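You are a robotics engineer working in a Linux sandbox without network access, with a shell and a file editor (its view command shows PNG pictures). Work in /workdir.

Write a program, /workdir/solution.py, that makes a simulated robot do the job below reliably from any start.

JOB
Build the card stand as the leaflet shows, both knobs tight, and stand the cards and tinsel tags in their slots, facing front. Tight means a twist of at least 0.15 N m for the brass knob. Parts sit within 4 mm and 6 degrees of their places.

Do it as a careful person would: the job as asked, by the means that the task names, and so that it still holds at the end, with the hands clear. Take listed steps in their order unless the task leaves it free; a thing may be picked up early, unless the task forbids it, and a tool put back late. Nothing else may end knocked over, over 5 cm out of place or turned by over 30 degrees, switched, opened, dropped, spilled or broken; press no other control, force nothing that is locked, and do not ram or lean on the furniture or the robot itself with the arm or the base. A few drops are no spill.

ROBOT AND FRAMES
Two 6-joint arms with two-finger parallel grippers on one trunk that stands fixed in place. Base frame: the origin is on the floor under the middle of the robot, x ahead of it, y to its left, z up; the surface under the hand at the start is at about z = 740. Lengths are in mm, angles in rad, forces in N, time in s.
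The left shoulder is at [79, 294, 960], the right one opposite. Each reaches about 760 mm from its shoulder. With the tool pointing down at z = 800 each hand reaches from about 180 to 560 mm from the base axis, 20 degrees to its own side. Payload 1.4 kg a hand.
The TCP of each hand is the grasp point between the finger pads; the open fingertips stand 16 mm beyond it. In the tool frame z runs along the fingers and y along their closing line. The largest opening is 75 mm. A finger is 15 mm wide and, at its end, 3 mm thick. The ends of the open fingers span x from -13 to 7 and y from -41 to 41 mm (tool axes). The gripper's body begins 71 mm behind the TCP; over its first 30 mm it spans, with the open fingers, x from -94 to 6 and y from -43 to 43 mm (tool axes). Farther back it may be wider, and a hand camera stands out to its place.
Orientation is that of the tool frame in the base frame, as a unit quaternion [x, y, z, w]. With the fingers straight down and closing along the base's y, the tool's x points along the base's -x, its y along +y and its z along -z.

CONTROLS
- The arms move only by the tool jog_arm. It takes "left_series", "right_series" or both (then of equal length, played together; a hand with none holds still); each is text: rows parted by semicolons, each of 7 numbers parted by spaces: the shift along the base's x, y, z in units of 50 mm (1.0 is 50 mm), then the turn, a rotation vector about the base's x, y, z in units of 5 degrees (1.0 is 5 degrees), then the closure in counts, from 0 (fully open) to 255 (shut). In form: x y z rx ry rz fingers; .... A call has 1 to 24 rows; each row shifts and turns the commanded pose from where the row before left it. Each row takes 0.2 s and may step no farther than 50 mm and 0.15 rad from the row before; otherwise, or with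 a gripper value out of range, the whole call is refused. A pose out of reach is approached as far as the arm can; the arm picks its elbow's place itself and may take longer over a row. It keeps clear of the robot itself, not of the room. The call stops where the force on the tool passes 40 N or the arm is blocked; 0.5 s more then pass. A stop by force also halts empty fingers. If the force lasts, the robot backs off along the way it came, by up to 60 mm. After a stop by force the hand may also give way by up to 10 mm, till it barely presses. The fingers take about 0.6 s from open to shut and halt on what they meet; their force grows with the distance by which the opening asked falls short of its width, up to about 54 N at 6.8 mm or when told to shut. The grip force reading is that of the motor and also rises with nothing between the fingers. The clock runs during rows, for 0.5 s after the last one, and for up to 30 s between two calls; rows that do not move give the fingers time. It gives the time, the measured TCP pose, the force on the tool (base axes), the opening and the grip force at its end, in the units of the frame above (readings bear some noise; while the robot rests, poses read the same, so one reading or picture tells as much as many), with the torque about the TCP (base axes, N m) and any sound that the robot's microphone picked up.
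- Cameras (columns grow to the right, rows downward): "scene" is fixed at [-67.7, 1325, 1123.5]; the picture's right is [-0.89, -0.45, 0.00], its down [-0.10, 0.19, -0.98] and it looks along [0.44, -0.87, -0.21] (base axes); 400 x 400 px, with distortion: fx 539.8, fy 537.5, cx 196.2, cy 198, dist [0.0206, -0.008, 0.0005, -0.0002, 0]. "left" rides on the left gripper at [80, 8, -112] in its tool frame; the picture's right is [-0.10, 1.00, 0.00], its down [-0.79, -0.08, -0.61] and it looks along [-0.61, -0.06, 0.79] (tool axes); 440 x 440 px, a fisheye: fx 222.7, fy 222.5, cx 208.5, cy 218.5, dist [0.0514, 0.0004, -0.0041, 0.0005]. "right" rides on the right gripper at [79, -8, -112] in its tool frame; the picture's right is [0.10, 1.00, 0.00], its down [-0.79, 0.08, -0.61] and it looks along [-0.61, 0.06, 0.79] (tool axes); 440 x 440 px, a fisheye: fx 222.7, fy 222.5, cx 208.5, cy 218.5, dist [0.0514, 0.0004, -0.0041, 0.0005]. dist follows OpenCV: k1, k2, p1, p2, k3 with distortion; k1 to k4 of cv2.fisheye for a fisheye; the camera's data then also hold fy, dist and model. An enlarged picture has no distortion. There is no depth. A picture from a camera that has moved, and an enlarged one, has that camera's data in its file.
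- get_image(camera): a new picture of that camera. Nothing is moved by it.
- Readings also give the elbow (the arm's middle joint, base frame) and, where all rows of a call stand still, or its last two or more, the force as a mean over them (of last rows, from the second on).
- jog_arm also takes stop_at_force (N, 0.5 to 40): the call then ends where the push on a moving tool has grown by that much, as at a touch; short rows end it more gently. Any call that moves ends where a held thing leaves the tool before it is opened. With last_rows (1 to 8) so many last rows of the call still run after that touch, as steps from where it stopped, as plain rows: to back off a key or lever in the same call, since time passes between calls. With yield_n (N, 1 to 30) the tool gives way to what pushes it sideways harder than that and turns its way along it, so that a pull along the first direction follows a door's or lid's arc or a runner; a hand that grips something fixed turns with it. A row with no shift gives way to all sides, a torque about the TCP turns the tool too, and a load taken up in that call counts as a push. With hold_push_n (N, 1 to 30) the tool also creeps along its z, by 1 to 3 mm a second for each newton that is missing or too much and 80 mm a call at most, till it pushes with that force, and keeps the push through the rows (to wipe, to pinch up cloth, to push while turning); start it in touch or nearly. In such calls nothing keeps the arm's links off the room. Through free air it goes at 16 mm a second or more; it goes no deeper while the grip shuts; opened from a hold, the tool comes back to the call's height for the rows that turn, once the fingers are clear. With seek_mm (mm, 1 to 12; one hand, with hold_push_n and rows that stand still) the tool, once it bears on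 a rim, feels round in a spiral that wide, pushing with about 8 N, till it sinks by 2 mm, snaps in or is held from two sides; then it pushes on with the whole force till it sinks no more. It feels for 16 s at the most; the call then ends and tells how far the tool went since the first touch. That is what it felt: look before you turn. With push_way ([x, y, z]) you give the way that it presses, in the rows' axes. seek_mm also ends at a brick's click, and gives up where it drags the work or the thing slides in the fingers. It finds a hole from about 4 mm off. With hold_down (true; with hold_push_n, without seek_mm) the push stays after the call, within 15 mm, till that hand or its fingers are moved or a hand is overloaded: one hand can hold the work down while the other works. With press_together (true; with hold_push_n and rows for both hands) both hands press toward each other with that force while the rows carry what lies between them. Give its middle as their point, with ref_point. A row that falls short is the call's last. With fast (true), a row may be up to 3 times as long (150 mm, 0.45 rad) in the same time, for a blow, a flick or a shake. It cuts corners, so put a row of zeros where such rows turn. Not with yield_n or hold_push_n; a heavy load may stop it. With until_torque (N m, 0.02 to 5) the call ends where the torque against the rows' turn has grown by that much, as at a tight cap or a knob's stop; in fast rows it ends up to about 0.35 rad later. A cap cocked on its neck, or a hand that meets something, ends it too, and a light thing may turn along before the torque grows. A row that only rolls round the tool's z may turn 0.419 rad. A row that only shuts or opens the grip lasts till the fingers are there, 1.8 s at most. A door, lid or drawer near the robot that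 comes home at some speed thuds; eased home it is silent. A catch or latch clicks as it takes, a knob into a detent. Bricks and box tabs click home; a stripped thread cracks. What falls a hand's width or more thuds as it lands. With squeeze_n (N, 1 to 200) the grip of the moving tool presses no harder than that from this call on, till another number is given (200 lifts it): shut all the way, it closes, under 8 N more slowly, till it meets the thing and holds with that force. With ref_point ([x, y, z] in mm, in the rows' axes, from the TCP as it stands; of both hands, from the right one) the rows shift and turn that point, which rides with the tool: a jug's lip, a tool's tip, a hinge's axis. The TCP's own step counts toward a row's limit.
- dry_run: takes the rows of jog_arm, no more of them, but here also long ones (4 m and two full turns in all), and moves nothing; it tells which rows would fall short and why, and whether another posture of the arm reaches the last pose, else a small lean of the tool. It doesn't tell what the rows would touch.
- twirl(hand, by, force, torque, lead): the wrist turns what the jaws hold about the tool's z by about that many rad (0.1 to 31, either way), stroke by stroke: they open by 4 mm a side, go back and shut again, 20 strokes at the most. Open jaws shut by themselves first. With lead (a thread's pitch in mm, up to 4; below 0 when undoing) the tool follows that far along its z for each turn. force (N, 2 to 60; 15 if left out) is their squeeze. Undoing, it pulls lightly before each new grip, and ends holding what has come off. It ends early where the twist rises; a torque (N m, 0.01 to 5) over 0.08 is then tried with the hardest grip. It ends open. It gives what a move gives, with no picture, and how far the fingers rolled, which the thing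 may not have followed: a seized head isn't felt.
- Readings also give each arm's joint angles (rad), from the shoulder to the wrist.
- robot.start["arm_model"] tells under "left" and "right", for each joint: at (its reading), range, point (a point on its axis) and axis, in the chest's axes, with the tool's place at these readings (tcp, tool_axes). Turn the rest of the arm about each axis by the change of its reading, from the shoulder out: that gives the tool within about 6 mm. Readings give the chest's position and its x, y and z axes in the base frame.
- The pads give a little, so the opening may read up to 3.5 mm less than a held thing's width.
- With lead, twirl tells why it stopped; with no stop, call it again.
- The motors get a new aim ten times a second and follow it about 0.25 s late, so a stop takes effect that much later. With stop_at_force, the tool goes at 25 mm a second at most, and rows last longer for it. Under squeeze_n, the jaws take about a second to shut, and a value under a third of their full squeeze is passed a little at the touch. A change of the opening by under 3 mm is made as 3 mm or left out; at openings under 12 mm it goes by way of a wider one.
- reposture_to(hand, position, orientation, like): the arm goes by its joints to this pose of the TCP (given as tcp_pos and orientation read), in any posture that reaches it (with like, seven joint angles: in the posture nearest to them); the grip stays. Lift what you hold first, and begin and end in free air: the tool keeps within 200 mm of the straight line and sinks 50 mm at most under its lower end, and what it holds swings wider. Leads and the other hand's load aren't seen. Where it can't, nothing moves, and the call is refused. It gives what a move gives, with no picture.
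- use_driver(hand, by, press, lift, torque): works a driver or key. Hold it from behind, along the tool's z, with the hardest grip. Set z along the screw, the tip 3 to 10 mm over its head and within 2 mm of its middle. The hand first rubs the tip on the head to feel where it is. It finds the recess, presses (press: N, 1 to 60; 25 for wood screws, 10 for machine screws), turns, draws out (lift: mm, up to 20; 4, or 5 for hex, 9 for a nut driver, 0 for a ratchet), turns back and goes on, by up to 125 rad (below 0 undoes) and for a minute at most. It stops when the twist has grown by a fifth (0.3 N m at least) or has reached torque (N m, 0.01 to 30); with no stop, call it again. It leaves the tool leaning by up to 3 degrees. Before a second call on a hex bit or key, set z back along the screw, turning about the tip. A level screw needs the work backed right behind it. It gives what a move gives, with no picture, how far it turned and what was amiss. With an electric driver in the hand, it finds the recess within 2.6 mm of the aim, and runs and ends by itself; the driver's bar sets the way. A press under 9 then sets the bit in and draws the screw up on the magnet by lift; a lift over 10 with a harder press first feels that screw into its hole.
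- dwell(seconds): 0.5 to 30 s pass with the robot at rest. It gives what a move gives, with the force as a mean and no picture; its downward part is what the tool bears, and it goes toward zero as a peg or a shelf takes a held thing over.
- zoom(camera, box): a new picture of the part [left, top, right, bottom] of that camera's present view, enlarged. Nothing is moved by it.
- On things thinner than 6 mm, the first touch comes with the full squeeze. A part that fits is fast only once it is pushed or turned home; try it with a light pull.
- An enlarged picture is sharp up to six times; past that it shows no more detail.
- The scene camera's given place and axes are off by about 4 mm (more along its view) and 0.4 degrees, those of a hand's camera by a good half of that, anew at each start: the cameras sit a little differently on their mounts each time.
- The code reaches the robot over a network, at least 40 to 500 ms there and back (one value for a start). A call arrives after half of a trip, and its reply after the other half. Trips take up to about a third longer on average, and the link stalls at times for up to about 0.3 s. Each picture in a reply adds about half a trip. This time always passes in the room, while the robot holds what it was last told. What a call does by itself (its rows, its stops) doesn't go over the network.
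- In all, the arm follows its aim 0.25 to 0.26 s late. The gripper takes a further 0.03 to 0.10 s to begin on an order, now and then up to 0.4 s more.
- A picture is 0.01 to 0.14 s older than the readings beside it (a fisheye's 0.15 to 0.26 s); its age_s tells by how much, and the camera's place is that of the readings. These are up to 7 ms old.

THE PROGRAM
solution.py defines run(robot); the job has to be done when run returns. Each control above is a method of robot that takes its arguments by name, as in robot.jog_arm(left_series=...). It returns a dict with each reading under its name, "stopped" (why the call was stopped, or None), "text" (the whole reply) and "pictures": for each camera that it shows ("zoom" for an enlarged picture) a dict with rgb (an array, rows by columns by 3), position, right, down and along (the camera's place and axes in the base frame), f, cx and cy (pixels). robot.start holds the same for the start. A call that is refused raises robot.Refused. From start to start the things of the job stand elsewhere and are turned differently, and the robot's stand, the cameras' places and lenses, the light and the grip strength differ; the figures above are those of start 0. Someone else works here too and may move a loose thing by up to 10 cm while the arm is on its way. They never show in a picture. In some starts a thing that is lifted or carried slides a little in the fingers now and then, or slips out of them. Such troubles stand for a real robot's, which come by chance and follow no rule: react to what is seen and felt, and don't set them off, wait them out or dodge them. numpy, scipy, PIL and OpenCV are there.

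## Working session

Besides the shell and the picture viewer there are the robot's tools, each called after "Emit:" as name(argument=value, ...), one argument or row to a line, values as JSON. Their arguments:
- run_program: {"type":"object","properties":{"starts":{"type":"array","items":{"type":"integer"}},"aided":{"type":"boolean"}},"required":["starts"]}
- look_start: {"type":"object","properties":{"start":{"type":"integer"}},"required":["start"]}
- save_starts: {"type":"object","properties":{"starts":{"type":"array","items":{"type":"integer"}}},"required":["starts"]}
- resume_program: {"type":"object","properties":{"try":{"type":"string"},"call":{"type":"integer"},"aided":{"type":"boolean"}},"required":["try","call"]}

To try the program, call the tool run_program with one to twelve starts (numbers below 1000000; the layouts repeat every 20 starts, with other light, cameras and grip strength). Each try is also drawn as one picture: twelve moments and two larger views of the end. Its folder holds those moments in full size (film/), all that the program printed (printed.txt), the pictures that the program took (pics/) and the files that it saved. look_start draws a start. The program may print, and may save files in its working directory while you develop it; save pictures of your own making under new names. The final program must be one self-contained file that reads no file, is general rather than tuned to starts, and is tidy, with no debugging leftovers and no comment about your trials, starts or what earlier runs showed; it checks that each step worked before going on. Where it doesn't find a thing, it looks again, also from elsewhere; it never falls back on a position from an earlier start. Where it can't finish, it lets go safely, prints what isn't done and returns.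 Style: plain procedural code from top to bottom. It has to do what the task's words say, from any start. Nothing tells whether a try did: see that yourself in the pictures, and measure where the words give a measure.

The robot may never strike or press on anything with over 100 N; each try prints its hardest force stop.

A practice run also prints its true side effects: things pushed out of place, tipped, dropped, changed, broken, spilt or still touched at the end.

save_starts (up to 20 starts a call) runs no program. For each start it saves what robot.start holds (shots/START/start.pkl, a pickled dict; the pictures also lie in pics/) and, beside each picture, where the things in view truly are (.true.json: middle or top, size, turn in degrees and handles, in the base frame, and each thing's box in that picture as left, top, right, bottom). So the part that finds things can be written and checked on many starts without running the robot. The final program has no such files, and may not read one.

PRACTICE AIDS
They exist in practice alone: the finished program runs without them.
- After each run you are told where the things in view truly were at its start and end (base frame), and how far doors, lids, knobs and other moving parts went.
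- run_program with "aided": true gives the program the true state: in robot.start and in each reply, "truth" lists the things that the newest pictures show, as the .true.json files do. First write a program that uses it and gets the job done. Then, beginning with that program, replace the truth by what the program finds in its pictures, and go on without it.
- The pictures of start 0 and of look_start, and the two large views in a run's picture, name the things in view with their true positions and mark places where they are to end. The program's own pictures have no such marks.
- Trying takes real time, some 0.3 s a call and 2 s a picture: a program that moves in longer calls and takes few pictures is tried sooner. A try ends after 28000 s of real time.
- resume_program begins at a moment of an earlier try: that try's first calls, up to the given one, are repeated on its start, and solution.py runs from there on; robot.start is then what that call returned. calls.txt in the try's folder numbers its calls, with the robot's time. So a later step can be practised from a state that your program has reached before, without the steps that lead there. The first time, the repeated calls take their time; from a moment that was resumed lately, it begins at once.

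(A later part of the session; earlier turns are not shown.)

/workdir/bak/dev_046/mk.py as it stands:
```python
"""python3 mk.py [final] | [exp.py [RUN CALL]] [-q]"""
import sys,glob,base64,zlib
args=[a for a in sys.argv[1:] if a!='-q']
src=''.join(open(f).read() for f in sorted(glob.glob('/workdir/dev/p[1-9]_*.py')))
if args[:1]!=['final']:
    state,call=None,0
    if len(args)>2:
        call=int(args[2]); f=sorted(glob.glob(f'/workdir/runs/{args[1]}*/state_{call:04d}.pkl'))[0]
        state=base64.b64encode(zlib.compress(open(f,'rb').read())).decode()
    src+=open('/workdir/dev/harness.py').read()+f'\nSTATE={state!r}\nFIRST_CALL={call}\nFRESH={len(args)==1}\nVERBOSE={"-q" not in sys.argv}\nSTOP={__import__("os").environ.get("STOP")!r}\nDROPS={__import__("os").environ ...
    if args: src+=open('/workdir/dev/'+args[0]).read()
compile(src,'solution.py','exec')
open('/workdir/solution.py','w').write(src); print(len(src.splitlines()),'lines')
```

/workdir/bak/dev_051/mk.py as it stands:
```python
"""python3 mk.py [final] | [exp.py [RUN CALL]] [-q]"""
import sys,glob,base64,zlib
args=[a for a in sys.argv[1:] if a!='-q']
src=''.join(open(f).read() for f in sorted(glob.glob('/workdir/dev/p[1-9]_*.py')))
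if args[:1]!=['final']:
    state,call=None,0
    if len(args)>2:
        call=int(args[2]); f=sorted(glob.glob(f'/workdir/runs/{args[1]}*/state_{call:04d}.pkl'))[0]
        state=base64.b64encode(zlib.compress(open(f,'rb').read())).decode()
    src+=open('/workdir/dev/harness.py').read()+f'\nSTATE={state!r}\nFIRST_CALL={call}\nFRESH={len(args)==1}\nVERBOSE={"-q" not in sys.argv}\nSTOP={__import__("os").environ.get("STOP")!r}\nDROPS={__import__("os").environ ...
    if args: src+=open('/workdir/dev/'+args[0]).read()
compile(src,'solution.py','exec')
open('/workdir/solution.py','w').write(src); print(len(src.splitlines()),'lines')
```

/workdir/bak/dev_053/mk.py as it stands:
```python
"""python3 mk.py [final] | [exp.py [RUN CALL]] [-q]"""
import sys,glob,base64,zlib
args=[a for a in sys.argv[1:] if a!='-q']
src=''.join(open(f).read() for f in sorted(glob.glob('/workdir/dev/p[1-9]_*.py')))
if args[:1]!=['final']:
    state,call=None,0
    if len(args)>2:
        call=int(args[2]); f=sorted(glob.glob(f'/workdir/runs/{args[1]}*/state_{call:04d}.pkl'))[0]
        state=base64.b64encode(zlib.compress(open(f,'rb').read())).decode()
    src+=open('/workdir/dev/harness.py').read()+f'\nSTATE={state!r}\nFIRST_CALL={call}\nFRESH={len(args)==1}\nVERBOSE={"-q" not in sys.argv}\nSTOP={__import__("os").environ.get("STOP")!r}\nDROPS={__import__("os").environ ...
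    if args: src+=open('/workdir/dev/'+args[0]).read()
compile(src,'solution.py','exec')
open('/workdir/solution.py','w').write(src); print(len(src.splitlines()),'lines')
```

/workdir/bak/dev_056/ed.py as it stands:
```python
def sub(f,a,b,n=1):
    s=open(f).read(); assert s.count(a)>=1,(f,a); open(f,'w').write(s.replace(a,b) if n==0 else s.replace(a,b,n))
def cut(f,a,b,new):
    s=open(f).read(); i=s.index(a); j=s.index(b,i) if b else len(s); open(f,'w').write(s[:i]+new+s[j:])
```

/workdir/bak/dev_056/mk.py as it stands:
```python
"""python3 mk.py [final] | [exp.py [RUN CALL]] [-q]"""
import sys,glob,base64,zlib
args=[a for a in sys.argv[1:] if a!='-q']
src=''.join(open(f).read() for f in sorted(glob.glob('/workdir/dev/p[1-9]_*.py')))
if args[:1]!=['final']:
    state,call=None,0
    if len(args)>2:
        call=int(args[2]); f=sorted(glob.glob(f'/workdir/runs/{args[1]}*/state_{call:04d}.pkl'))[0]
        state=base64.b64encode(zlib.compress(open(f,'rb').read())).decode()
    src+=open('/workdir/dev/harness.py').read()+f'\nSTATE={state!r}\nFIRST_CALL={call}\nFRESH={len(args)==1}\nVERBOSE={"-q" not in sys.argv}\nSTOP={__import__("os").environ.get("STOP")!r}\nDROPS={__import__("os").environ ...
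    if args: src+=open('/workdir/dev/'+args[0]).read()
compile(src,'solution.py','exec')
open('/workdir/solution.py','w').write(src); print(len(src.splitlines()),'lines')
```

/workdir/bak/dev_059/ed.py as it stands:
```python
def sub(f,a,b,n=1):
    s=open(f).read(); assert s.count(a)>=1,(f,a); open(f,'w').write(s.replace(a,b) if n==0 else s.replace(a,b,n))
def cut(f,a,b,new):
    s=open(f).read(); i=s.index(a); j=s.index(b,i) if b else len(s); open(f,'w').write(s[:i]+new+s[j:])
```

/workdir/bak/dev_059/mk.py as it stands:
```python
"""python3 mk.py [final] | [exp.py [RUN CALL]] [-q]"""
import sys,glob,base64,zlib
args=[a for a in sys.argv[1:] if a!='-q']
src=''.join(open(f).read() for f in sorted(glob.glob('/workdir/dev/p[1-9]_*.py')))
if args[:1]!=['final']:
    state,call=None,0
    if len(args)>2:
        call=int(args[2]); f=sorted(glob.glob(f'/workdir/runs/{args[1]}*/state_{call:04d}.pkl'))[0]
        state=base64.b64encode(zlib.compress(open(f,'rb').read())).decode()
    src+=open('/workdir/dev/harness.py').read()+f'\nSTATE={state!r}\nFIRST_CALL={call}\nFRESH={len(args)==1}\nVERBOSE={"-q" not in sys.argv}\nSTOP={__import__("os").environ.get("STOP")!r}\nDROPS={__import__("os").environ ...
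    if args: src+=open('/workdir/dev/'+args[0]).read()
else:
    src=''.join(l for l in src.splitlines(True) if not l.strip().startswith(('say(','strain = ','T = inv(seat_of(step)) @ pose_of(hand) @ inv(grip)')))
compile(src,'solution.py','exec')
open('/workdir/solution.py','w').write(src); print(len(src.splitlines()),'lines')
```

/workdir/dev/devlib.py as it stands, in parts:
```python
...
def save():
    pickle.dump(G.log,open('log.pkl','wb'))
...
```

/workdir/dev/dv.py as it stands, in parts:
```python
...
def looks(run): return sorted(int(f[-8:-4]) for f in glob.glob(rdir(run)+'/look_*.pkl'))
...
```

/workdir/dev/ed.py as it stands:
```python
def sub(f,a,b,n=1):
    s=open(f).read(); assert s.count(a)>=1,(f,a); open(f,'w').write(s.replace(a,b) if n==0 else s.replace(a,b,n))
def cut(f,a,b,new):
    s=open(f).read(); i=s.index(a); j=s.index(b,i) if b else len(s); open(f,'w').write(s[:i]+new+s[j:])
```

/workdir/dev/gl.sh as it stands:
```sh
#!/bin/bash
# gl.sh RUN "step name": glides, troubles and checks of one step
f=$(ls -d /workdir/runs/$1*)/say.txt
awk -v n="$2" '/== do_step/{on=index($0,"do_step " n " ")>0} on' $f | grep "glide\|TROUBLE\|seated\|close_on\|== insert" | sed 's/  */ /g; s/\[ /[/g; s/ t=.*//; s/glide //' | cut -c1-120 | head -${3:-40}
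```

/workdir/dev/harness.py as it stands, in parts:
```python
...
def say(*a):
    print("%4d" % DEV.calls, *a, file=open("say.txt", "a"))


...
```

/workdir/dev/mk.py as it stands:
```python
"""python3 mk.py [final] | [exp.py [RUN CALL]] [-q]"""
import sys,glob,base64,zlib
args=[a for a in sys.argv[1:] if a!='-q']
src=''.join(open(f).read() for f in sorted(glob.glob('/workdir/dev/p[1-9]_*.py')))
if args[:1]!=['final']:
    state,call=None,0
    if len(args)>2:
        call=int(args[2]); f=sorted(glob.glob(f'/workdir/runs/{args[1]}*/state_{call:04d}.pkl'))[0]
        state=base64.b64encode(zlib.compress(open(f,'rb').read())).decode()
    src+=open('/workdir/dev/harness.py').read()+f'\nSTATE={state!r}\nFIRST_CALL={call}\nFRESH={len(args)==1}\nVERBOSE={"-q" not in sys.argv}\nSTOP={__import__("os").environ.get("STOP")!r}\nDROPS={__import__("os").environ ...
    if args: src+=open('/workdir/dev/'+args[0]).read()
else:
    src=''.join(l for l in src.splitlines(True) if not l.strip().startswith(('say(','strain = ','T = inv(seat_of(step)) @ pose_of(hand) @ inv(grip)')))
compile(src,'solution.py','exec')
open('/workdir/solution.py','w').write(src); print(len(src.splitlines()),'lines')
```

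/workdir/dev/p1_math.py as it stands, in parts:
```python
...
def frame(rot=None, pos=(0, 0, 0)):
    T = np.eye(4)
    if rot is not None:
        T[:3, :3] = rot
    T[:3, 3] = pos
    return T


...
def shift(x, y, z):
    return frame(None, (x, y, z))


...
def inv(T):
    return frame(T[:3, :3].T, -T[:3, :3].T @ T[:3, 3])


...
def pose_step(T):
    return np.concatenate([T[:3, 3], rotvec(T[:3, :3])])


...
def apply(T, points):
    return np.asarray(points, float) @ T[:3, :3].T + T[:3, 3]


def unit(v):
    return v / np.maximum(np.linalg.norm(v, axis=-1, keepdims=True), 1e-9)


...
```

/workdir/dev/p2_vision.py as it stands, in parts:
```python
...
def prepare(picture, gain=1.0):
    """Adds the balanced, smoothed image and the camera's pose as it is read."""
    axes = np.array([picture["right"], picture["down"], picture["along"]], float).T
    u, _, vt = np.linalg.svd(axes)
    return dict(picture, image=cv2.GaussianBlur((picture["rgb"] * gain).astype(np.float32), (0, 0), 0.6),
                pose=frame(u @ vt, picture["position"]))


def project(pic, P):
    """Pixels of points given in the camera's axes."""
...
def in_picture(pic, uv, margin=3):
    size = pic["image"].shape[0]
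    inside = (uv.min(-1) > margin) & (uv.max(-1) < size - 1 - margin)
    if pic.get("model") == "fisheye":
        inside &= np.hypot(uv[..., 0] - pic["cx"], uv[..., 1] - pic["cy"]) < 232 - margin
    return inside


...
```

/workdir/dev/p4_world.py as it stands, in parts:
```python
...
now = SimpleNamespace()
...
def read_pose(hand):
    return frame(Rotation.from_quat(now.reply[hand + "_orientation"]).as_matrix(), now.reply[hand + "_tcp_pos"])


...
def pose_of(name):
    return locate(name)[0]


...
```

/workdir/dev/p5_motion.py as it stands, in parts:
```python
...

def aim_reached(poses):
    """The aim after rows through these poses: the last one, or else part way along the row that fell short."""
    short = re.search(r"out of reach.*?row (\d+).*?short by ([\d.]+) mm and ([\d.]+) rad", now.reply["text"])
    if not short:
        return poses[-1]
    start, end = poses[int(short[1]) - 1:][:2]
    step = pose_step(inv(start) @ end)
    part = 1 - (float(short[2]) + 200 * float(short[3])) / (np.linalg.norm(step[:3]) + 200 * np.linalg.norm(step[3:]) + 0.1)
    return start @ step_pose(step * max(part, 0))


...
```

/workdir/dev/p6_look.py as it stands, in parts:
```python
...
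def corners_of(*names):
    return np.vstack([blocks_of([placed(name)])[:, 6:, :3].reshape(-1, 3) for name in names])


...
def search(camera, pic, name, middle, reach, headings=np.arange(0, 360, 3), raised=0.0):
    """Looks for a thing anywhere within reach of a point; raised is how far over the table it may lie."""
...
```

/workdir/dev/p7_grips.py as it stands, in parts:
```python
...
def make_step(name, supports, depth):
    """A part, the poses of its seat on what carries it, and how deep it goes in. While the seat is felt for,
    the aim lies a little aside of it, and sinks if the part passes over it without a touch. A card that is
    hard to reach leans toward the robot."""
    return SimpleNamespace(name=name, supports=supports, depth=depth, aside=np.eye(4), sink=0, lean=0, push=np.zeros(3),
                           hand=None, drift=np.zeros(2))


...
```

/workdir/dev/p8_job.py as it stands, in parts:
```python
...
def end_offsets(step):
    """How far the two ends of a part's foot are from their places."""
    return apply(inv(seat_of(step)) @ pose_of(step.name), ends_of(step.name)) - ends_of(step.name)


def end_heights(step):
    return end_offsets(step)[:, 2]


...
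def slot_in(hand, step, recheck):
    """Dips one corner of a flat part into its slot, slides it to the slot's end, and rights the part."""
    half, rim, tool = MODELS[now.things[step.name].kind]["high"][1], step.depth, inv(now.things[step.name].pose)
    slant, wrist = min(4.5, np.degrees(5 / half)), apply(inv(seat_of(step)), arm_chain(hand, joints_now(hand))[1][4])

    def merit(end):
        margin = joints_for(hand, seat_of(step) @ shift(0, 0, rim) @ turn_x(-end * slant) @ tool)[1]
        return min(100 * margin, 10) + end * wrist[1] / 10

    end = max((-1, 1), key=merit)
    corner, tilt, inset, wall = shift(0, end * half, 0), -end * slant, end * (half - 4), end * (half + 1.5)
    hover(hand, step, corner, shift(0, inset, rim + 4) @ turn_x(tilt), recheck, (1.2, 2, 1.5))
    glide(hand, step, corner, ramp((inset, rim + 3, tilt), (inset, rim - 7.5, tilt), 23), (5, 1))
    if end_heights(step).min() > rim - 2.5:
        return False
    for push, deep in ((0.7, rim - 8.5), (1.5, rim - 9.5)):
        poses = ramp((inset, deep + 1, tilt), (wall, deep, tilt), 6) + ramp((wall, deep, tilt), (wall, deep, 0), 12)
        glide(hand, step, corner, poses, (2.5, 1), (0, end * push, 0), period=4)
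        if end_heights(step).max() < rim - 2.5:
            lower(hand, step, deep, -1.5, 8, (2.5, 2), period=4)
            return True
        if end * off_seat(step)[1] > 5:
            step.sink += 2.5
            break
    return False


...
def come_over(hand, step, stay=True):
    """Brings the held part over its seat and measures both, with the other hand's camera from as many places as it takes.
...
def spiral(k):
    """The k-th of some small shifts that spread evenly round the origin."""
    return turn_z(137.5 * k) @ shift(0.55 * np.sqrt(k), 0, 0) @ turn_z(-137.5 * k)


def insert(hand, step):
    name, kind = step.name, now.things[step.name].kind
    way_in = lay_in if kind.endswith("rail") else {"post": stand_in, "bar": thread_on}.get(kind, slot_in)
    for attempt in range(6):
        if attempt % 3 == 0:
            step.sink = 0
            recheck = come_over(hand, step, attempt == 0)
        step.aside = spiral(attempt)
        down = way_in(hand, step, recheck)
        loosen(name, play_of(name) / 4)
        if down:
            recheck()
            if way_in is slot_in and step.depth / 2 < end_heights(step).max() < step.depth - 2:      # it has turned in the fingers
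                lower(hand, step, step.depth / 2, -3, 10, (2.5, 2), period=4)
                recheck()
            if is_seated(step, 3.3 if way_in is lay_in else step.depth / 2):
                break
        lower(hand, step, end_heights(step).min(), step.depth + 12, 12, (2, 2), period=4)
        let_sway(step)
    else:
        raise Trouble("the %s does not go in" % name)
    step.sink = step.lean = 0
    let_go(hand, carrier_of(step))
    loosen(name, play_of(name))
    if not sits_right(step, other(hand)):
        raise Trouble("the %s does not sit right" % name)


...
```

```bash
cd /workdir/dev; python3 - <<'E'
from ed import sub
sub('p5_motion.py','''def aim_reached(poses):
    """The aim after rows through these poses: the last one, or else part way along the row that fell short."""''','''def aim_reached(hand, poses):
    """The aim after rows through these poses: the last one, or else part way along the row that fell short.
    A row that stands still falls short where the wrist is bent out of its aim, and then takes over the tool's turn."""''')
sub('p5_motion.py','''    step = pose_step(inv(start) @ end)
    part = 1 -''','''    if np.allclose(start, end):
        return frame(read_pose(hand)[:3, :3], end[:3, 3])
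    step = pose_step(inv(start) @ end)
    part = 1 -''')
sub('p5_motion.py','aim_reached(poses)\n        if now','aim_reached(hand, poses)\n        if now')
E
grep -n aim_reached *.py; grep -n "TROUBLE" ../runs/059_start146/say.txt; ./gl.sh 059_start146 "winter card" 70 | cut -c1-170
```

```text
p5_motion.py:126:def aim_reached(hand, poses):
p5_motion.py:158:            now.arms[hand].aim = read_pose(hand) if now.reply["stopped"] else aim_reached(hand, poses)
807: 802 TROUBLE winter card the winter card does not go in
886: 862 TROUBLE winter card the winter card does not go in
964: 918 TROUBLE winter card the winter card does not go in
 725 close_on right winter card pad [0. -75. 113.] z [0. -0.3 -1. ]
 729 [1.6 -0.4 33.7 | 0.1 -0.2 -0.1] [-80. -81.] [-0.9, 0.2, -2.2]
 734 close_on left winter card pad [0. 44.5 113. ] z [0. -0.9 -0.5]
 744 close_on right winter card pad [0. -75. 57.1] z [0. 1. -0.3]
 749 == insert right winter card
 762 [2.8 -81.8 13.5 | 4.1 -1.5 0.7] [13.5 26.1] [-1.6, 0.4, 2.1]
 763 [0.7 1.9 26.6 | 0.4 -0.4 0.3] [26. 27.3] [-5.4, 0.5, -0.5]
 768 [4.8 -82.7 14.3 | 3.9 -1.8 0.3] [14.3 26.4] [0.5, -0.5, 2.0]
 769 [2.4 1.6 30.8 | 0.7 -0.8 -0.0] [29.7 31.9] [-5.6, 1.5, -0.2]
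 776 [0.5 -81.6 16.1 | 4.2 -0.9 0.5] [16.1 29.2] [1.5, -0.6, 2.7]
 777 [-2.5 0.4 26.4 | 0.0 0.6 0.2] [26.4 26.5] [0.3, -0.1, 0.8]
 788 [2.9 -80.9 16.2 | 4.3 -1.3 0.9] [16.2 29.7] [0.4, -0.1, 3.6]
 789 [-0.6 2.0 26.4 | 0.4 0.2 0.4] [25.7 27. ] [-8.7, -0.6, 0.5]
 796 [0.8 -82.5 16.7 | 4.3 -1.2 0.7] [16.7 29.9] [4.3, -0.3, 4.1]
 797 [-2.3 0.8 28.1 | 0.2 -0.1 0.3] [27.8 28.3] [-1.6, -0.7, -0.5]
 801 [3.3 -82.3 16.5 | 4.4 -1.5 0.7] [16.5 30.2] [3.4, -0.3, 3.9]
 802 [-0.8 0.1 27.6 | 0.3 -0.1 0.4] [27.2 28. ] [-2.4, 0.3, 0.4]
 802 TROUBLE winter card the winter card does not go in
 806 == insert right winter card
 820 [4.0 -81.8 16.0 | 4.3 -2.0 0.8] [16. 29.3] [1.1, -0.9, 1.9]
 821 [0.4 1.5 24.5 | 0.3 -0.0 0.2] [24. 25.] [-1.0, -0.1, 1.2]
 826 [2.3 -81.3 15.8 | 4.5 -1.4 0.6] [15.8 29.8] [3.6, -1.0, 4.1]
 827 [-1.0 1.2 25.8 | 0.4 0.1 0.0] [25.2 26.4] [-4.5, -1.2, 0.4]
 833 [4.7 -83.0 16.2 | 4.3 -1.9 0.6] [16.2 29.5] [1.6, -0.1, 3.3]
 834 [2.4 -0.5 27.9 | 0.5 -0.6 0.1] [27.2 28.7] [0.4, -0.6, 0.0]
 847 [5.5 -80.6 16.4 | 4.6 -2.0 0.5] [16.4 30.6] [3.7, -1.0, 4.1]
 848 [1.0 2.1 25.1 | 0.5 0.0 0.1] [24.4 25.8] [-3.9, -1.3, -0.6]
 855 [1.4 -81.9 15.3 | 4.1 -1.5 0.8] [15.3 28.1] [-2.3, 0.1, 1.0]
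 856 [-0.5 2.3 28.9 | 0.4 -0.4 0.2] [28.3 29.5] [-4.5, -1.5, -0.5]
 861 [5.1 -81.3 16.4 | 4.4 -1.8 0.7] [16.4 29.9] [3.7, -0.9, 3.5]
 862 [1.4 0.1 28.6 | 0.3 -0.4 0.2] [28.1 29. ] [-4.2, 0.9, -0.3]
 862 TROUBLE winter card the winter card does not go in
 866 == insert right winter card
 877 [3.9 -80.8 16.2 | 4.7 -2.0 0.8] [16.2 30.8] [4.8, -0.5, 4.4]
 878 [-0.1 1.8 25.1 | 0.3 -0.2 0.2] [24.6 25.6] [-2.8, -1.0, -0.5]
 885 [3.4 -82.8 15.5 | 4.1 -1.7 0.4] [15.5 28.3] [1.6, -0.4, 2.5]
 886 [0.4 0.5 29.8 | 0.1 -0.3 0.3] [29.6 30. ] [-4.8, -0.1, 0.1]
 890 [2.4 -82.9 16.8 | 4.5 -1.7 0.9] [16.8 30.7] [1.3, -0.3, 2.4]
 891 [1.6 0.5 24.8 | 0.4 -0.2 0.0] [24.2 25.4] [-3.0, -0.7, 0.0]
 903 [4.0 -81.5 16.0 | 4.2 -1.6 0.5] [16. 29.1] [-0.1, -0.6, 2.3]
 904 [-0.2 2.0 24.3 | 0.3 0.2 0.4] [23.9 24.7] [-0.5, -1.0, 0.2]
 909 [2.0 -82.5 16.1 | 4.2 -1.6 0.7] [16.1 29.3] [2.1, -1.6, 4.5]
 910 [-0.7 0.2 29.3 | 0.3 -0.3 0.5] [28.8 29.7] [-1.5, 0.3, 0.0]
 917 [6.1 -82.5 15.9 | 4.3 -2.1 0.7] [15.9 29.3] [-0.1, 0.0, 2.6]
 918 [3.3 0.3 27.5 | 0.4 -0.5 0.0] [26.9 28.1] [-2.5, 0.7, -0.2]
 918 TROUBLE winter card the winter card does not go in
 922 == insert right winter card
 934 [4.6 -82.2 15.6 | 4.6 -2.0 0.8] [15.6 29.7] [0.2, -0.7, 3.4]
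 935 [0.4 0.8 25.9 | 0.3 -0.3 0.3] [25.5 26.3] [-2.7, -0.5, -0.3]
 939 [-0.9 -83.0 10.9 | 3.9 -0.4 0.8] [10.9 23.1] [-4.0, 0.6, 0.4]
 940 [-0.0 -88.5 13.5 | 1.2 -0.5 0.7] [13.5 17.3] [-6.7, 0.9, -0.3]
 941 [0.6 -91.0 7.7 | 0.9 -0.3 0.2] [7.7 10.5] [-4.5, 0.5, -0.4]
 942 [-1.6 1.8 5.6 | 0.8 -0.6 0.7] [4.3 6.8] [-5.2, -1.3, -0.1]
 944 seated? winter card [-0.7 2.9 1.8 | -0.4 -0.4 -0.0] [2.4 1.2]
 948 seated? winter card [-0.5 2.9 1.5 | 0.2 -3.0 0.1] [1.1 1.8]
1245 seated? winter card [0.2 0.2 0.2 | 0.3 -2.8 -0.0] [-0.2 0.7]
```

```bash
cd /workdir/dev; cat > sl.py <<'E'
import re,glob,sys,collections
import numpy as np
stat=collections.defaultdict(lambda:[0,0]); 
for d in sorted(sum([glob.glob('/workdir/runs/%s_*'%r) for r in sys.argv[1:]],[])):
    cur=None; seqs=[]; grip=''
    for l in open(d+'/say.txt'):
        if 'close_on' in l: grip=re.sub(r'\s+',' ',l.split('pad')[1].strip())
        m=re.search(r'== insert (\w+) (.*) t=',l)
        if m:
            cur=[m[2],m[1][0],grip,[]] if re.search('card|tag|side',m[2]) else None
            if cur: seqs.append(cur)
            continue
        if '== ' in l: cur=None
        if cur and 'glide' in l:
            v=[float(x) for x in re.findall(r'-?\d+\.\d*',l.split('glide')[1])]
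            if abs(v[1])>20 and abs(v[3])>2.2 and (not cur[3] or int(l.split()[0])>cur[3][-1][0]+1): cur[3].append((int(l.split()[0]),v[0],min(v[6:8])))
    for name,h,g,tr in seqs:
        kind=name.split()[0] if 'card' in name else name[:4].strip()
        for k,(c,x,z) in enumerate(tr):
            s=stat[kind,min(k,3)]; s[0]+=z<11; s[1]+=1
        if sum(z>=11 for c,x,z in tr)>=3: print(d[-12:],name,h,g,' '.join('%.0f/%.0f'%(x,z) for c,x,z in tr))
for k in sorted(stat): print(k,stat[k],end='; ')
E
python3 sl.py 053 058 059
```

```text
053_start123 tag 0 l [ 0. 0. 87.] z [ 0. -0.5 -0.9] -1/14 -0/14 -2/14 -1/14 -2/14 0/8
053_start124 navy card r [ 0. -35. 94.] z [ 0. 0.9 -0.5] 2/9 -1/13 2/12 2/12 -0/14 2/9
053_start126 tag 6 r [ 0. 0. 87.] z [ 0. 0.3 -1. ] -0/13 -3/13 -1/13 1/8
053_start128 winter card r [ 0. -75. 57.1] z [ 0. 1. -0.3] 3/15 -2/8 4/16 6/15 -1/6
053_start129 tag 0 l [ 0. 0. 87.] z [ 0. -0.5 -0.9] 3/13 -2/14 -2/12 -0/13 -2/14 0/9
053_start129 tag 1 l [ 0. 0. 87.] z [ 0. -0.3 -1. ] 2/12 -2/11 0/14 -2/12 -2/12 -0/9
058_start133 navy card l [ 0. 0. 94.] z [ 0. -0.5 -0.9] 4/31 6/28 11/26 5/26 6/16 7/12
058_start133 navy card l [ 0. 0. 94.] z [ 0. -0.5 -0.9] 5/9 13/7 8/12 14/16 12/13
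058_start135 side 1 r [ 0. -8. 56.] z [ 0. -0.3 -1. ] 2/14 2/15 4/14 1/9
058_start138 tag 0 l [ 0. 13. 86.] z [ 0. -0.3 -1. ] -2/14 -2/14 -1/14 -0/14 -2/14 1/9
058_start138 tag 3 l [ 0. 0. 87.] z [ 0. -0.5 -0.9] -1/14 -1/14 -1/14 1/9
058_start143 tag 2 l [ 0. 0. 87.] z [ 0. -0.3 -1. ] -1/14 -2/13 -0/12 3/13 -0/8
059_start145 tag 2 l [ 0. 0. 87.] z [ 0. -0.5 -0.9] -2/13 -1/14 -1/14 -1/9
059_start146 winter card r [ 0. -75. 57.1] z [ 0. 1. -0.3] 3/14 5/14 0/16 3/16 1/17 3/16
059_start146 winter card r [ 0. -75. 57.1] z [ 0. 1. -0.3] 4/16 2/16 5/16 6/16 1/15 5/16
059_start146 winter card r [ 0. -75. 57.1] z [ 0. 1. -0.3] 4/16 3/16 2/17 4/16 2/16 6/16
059_start148 tag 2 l [ 0. 13. 86.] z [ 0. -0.5 -0.9] -2/13 -3/13 -1/13 -0/8
059_start149 tag 5 r [ 0. 0. 87.] z [ 0. 0.5 -0.9] -1/13 -1/13 -1/13 -2/13 -2/13 2/13
059_start149 tag 1 l [ 0. 0. 87.] z [ 0. -0.3 -1. ] -2/12 -2/11 -3/11 -0/9
059_start151 tag 0 l [ 0. 0. 87.] z [ 0. -0.5 -0.9] -2/13 2/12 -2/14 -1/13 -1/8
059_start151 tag 1 l [ 0. 0. 87.] z [ 0. -0.3 -1. ] -2/13 -3/14 -2/13 -1/13 -2/12 -1/10
('navy', 0) [30, 34]; ('navy', 1) [6, 9]; ('navy', 2) [4, 7]; ('navy', 3) [5, 14]; ('side', 0) [61, 70]; ('side', 1) [6, 9]; ('side', 2) [2, 3]; ('side', 3) [2, 2]; ('tag', 0) [126, 195]; ('tag', 1) [38, 69]; ('tag', 2) [18, 31]; ('tag', 3) [12, 27]; ('winter', 0) [27, 35]; ('winter', 1) [5, 9]; ('winter', 2) [3, 7]; ('winter', 3) [4, 14]; ('yellow', 0) [19, 28]; ('yellow', 1) [9, 10]; ('yellow', 2) [1, 1]; 
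```

```bash
cd /workdir/dev; python3 - <<'E'
from ed import sub
sub('p8_job.py','''    if end_heights(step).min() > rim - 2.5:
        return False
    for push, deep in''','''    x, _, z = end_offsets(step)[int(end > 0)]
    if z > rim - 2.5:                        # the next try allows for where the corner has come down
        step.stray = np.clip(step.stray + x / 2, -4, 4)
        step.sink -= np.clip(z - rim - 0.5, 0, 3)
        return False
    for push, deep in''')
sub('p8_job.py','''    for attempt in range(6):
        if attempt % 3 == 0:
            step.sink = 0
            recheck = come_over(hand, step, attempt == 0)
        step.aside = spiral(attempt)
''','''    step.stray = 0
    for attempt in range(6):
        if attempt % 3 == 0:
            step.sink = 0
            recheck = come_over(hand, step, attempt == 0)
        step.aside = shift(-step.stray, 0, 0) @ spiral(attempt)
''')
sub('p7_grips.py','''aside=np.eye(4), sink=0, lean=0, push=np.zeros(3),
                           hand=None, drift=np.zeros(2))''','''aside=np.eye(4), stray=0, sink=0, lean=0,
                           push=np.zeros(3), hand=None, drift=np.zeros(2))''')
E
for s in 147 149 153 150; do echo == $s; grep -E "TROUBLE|STOPPED" ../runs/059_start$s/say.txt | cut -c1-170; done
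```

```text
== 147
  97 TROUBLE red rail the red rail is not where it was
 499 STOPPED stopped in row 5 (left hand): the held thing left the tool; the commanded pose is now the measured one
 503 TROUBLE knob 0 stopped in row 5 (left hand): the held thing left the tool; the commanded pose is now the measured one
 696 TROUBLE rack the rack does not slide
== 149
 752 TROUBLE yellow card a pose is out of reach
 753 TROUBLE yellow card a pose is out of reach
 904 TROUBLE tag 5 the tag 5 does not go in
== 153
 273 STOPPED stopped in row 5 (left hand): the held thing left the tool; the commanded pose is now the measured one
 273 TROUBLE bar stopped in row 5 (left hand): the held thing left the tool; the commanded pose is now the measured one
== 150
 144 TROUBLE green rail a pose is out of reach
1028 TROUBLE tag 6 the place for the tag 6 is not seen
```

```bash
cd /workdir/dev; cat > ends.py <<'E'
"""python3 ends.py RUN : for each start, a late picture of the program's that shows the whole stand"""
from dv import *
tiles=[]
from PIL import ImageDraw
for d in sorted(glob.glob('/workdir/runs/%s_*'%sys.argv[1])):
    run=d.split('/')[-1]; best=None
    for call in looks(run)[-45:]:
        camera,pic,st,tr=pickle.loads(zlib.decompress(open(d+'/look_%04d.pkl'%call,'rb').read()))
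        vars(now).update(pickle.loads(st))
        P=apply(inv(pose_of(camera+' camera')),corners_of('bar','red rail','winter card','blue rail'))
        pic=prepare(pic,now.gains[camera]); uv=project(pic,P)
        score=in_picture(pic,uv).mean()+0.001*call/10+0.5*unit(apply(inv(pose_of('base')),pose_of(camera+' camera')[:3,3]))[0]*-1
        if best is None or score>best[0]: best=score,pic['rgb'],call
    im=Image.fromarray(np.asarray(best[1],np.uint8)[::-1,::-1]).resize((400,400)); ImageDraw.Draw(im).text((3,3),'%s %d'%(run[-3:],best[2]),fill=(255,255,0)); tiles.append(im)
W=Image.new('RGB',(1600,400*((len(tiles)+3)//4)))
for k,t in enumerate(tiles): W.paste(t,(400*(k%4),400*(k//4)))
W.save('/workdir/pics/a.png')
E
python3 ends.py 059
```

```text
(no output)
```

View /workdir/pics/a.png

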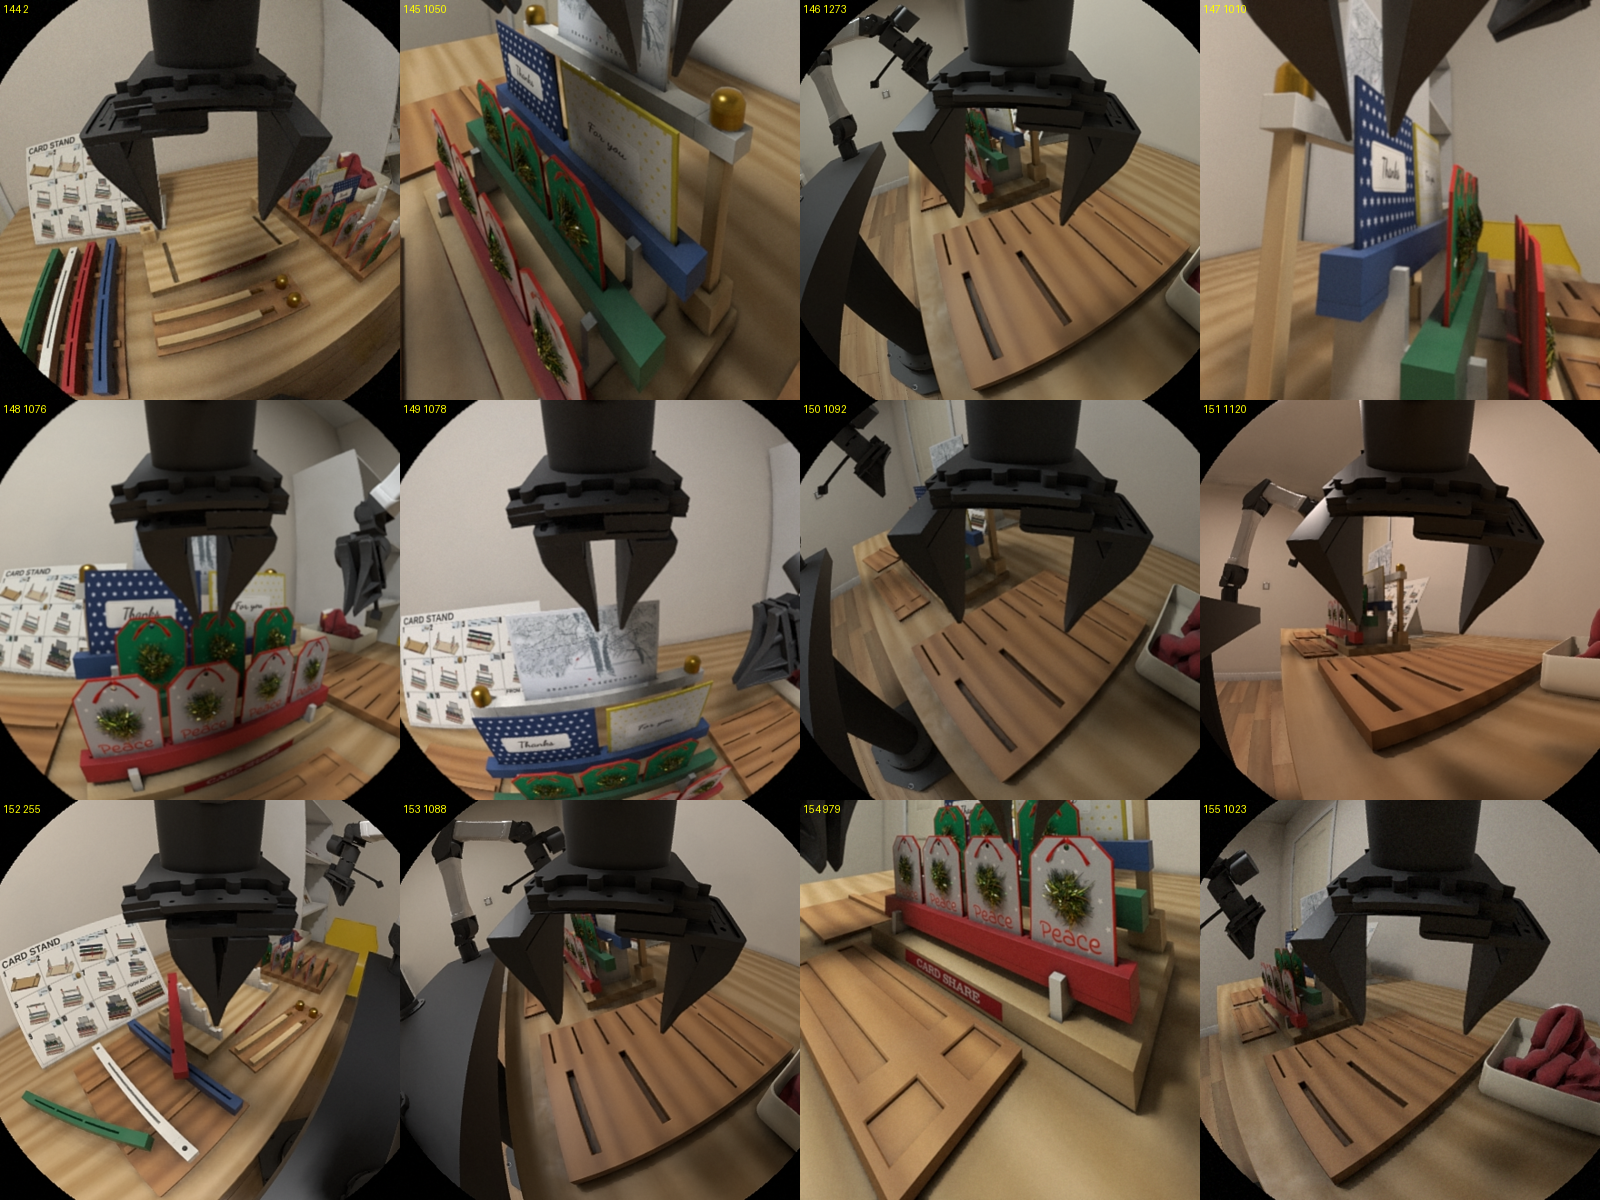

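```bash
cd /workdir/dev; python3 mk.py; mkdir -p ../bak/dev_061; cp *.py *.sh ../bak/dev_061/
df -h /workdir | tail -1
```

```text
2626 lines
/dev/vda        252G   13G   69G  16% /
```

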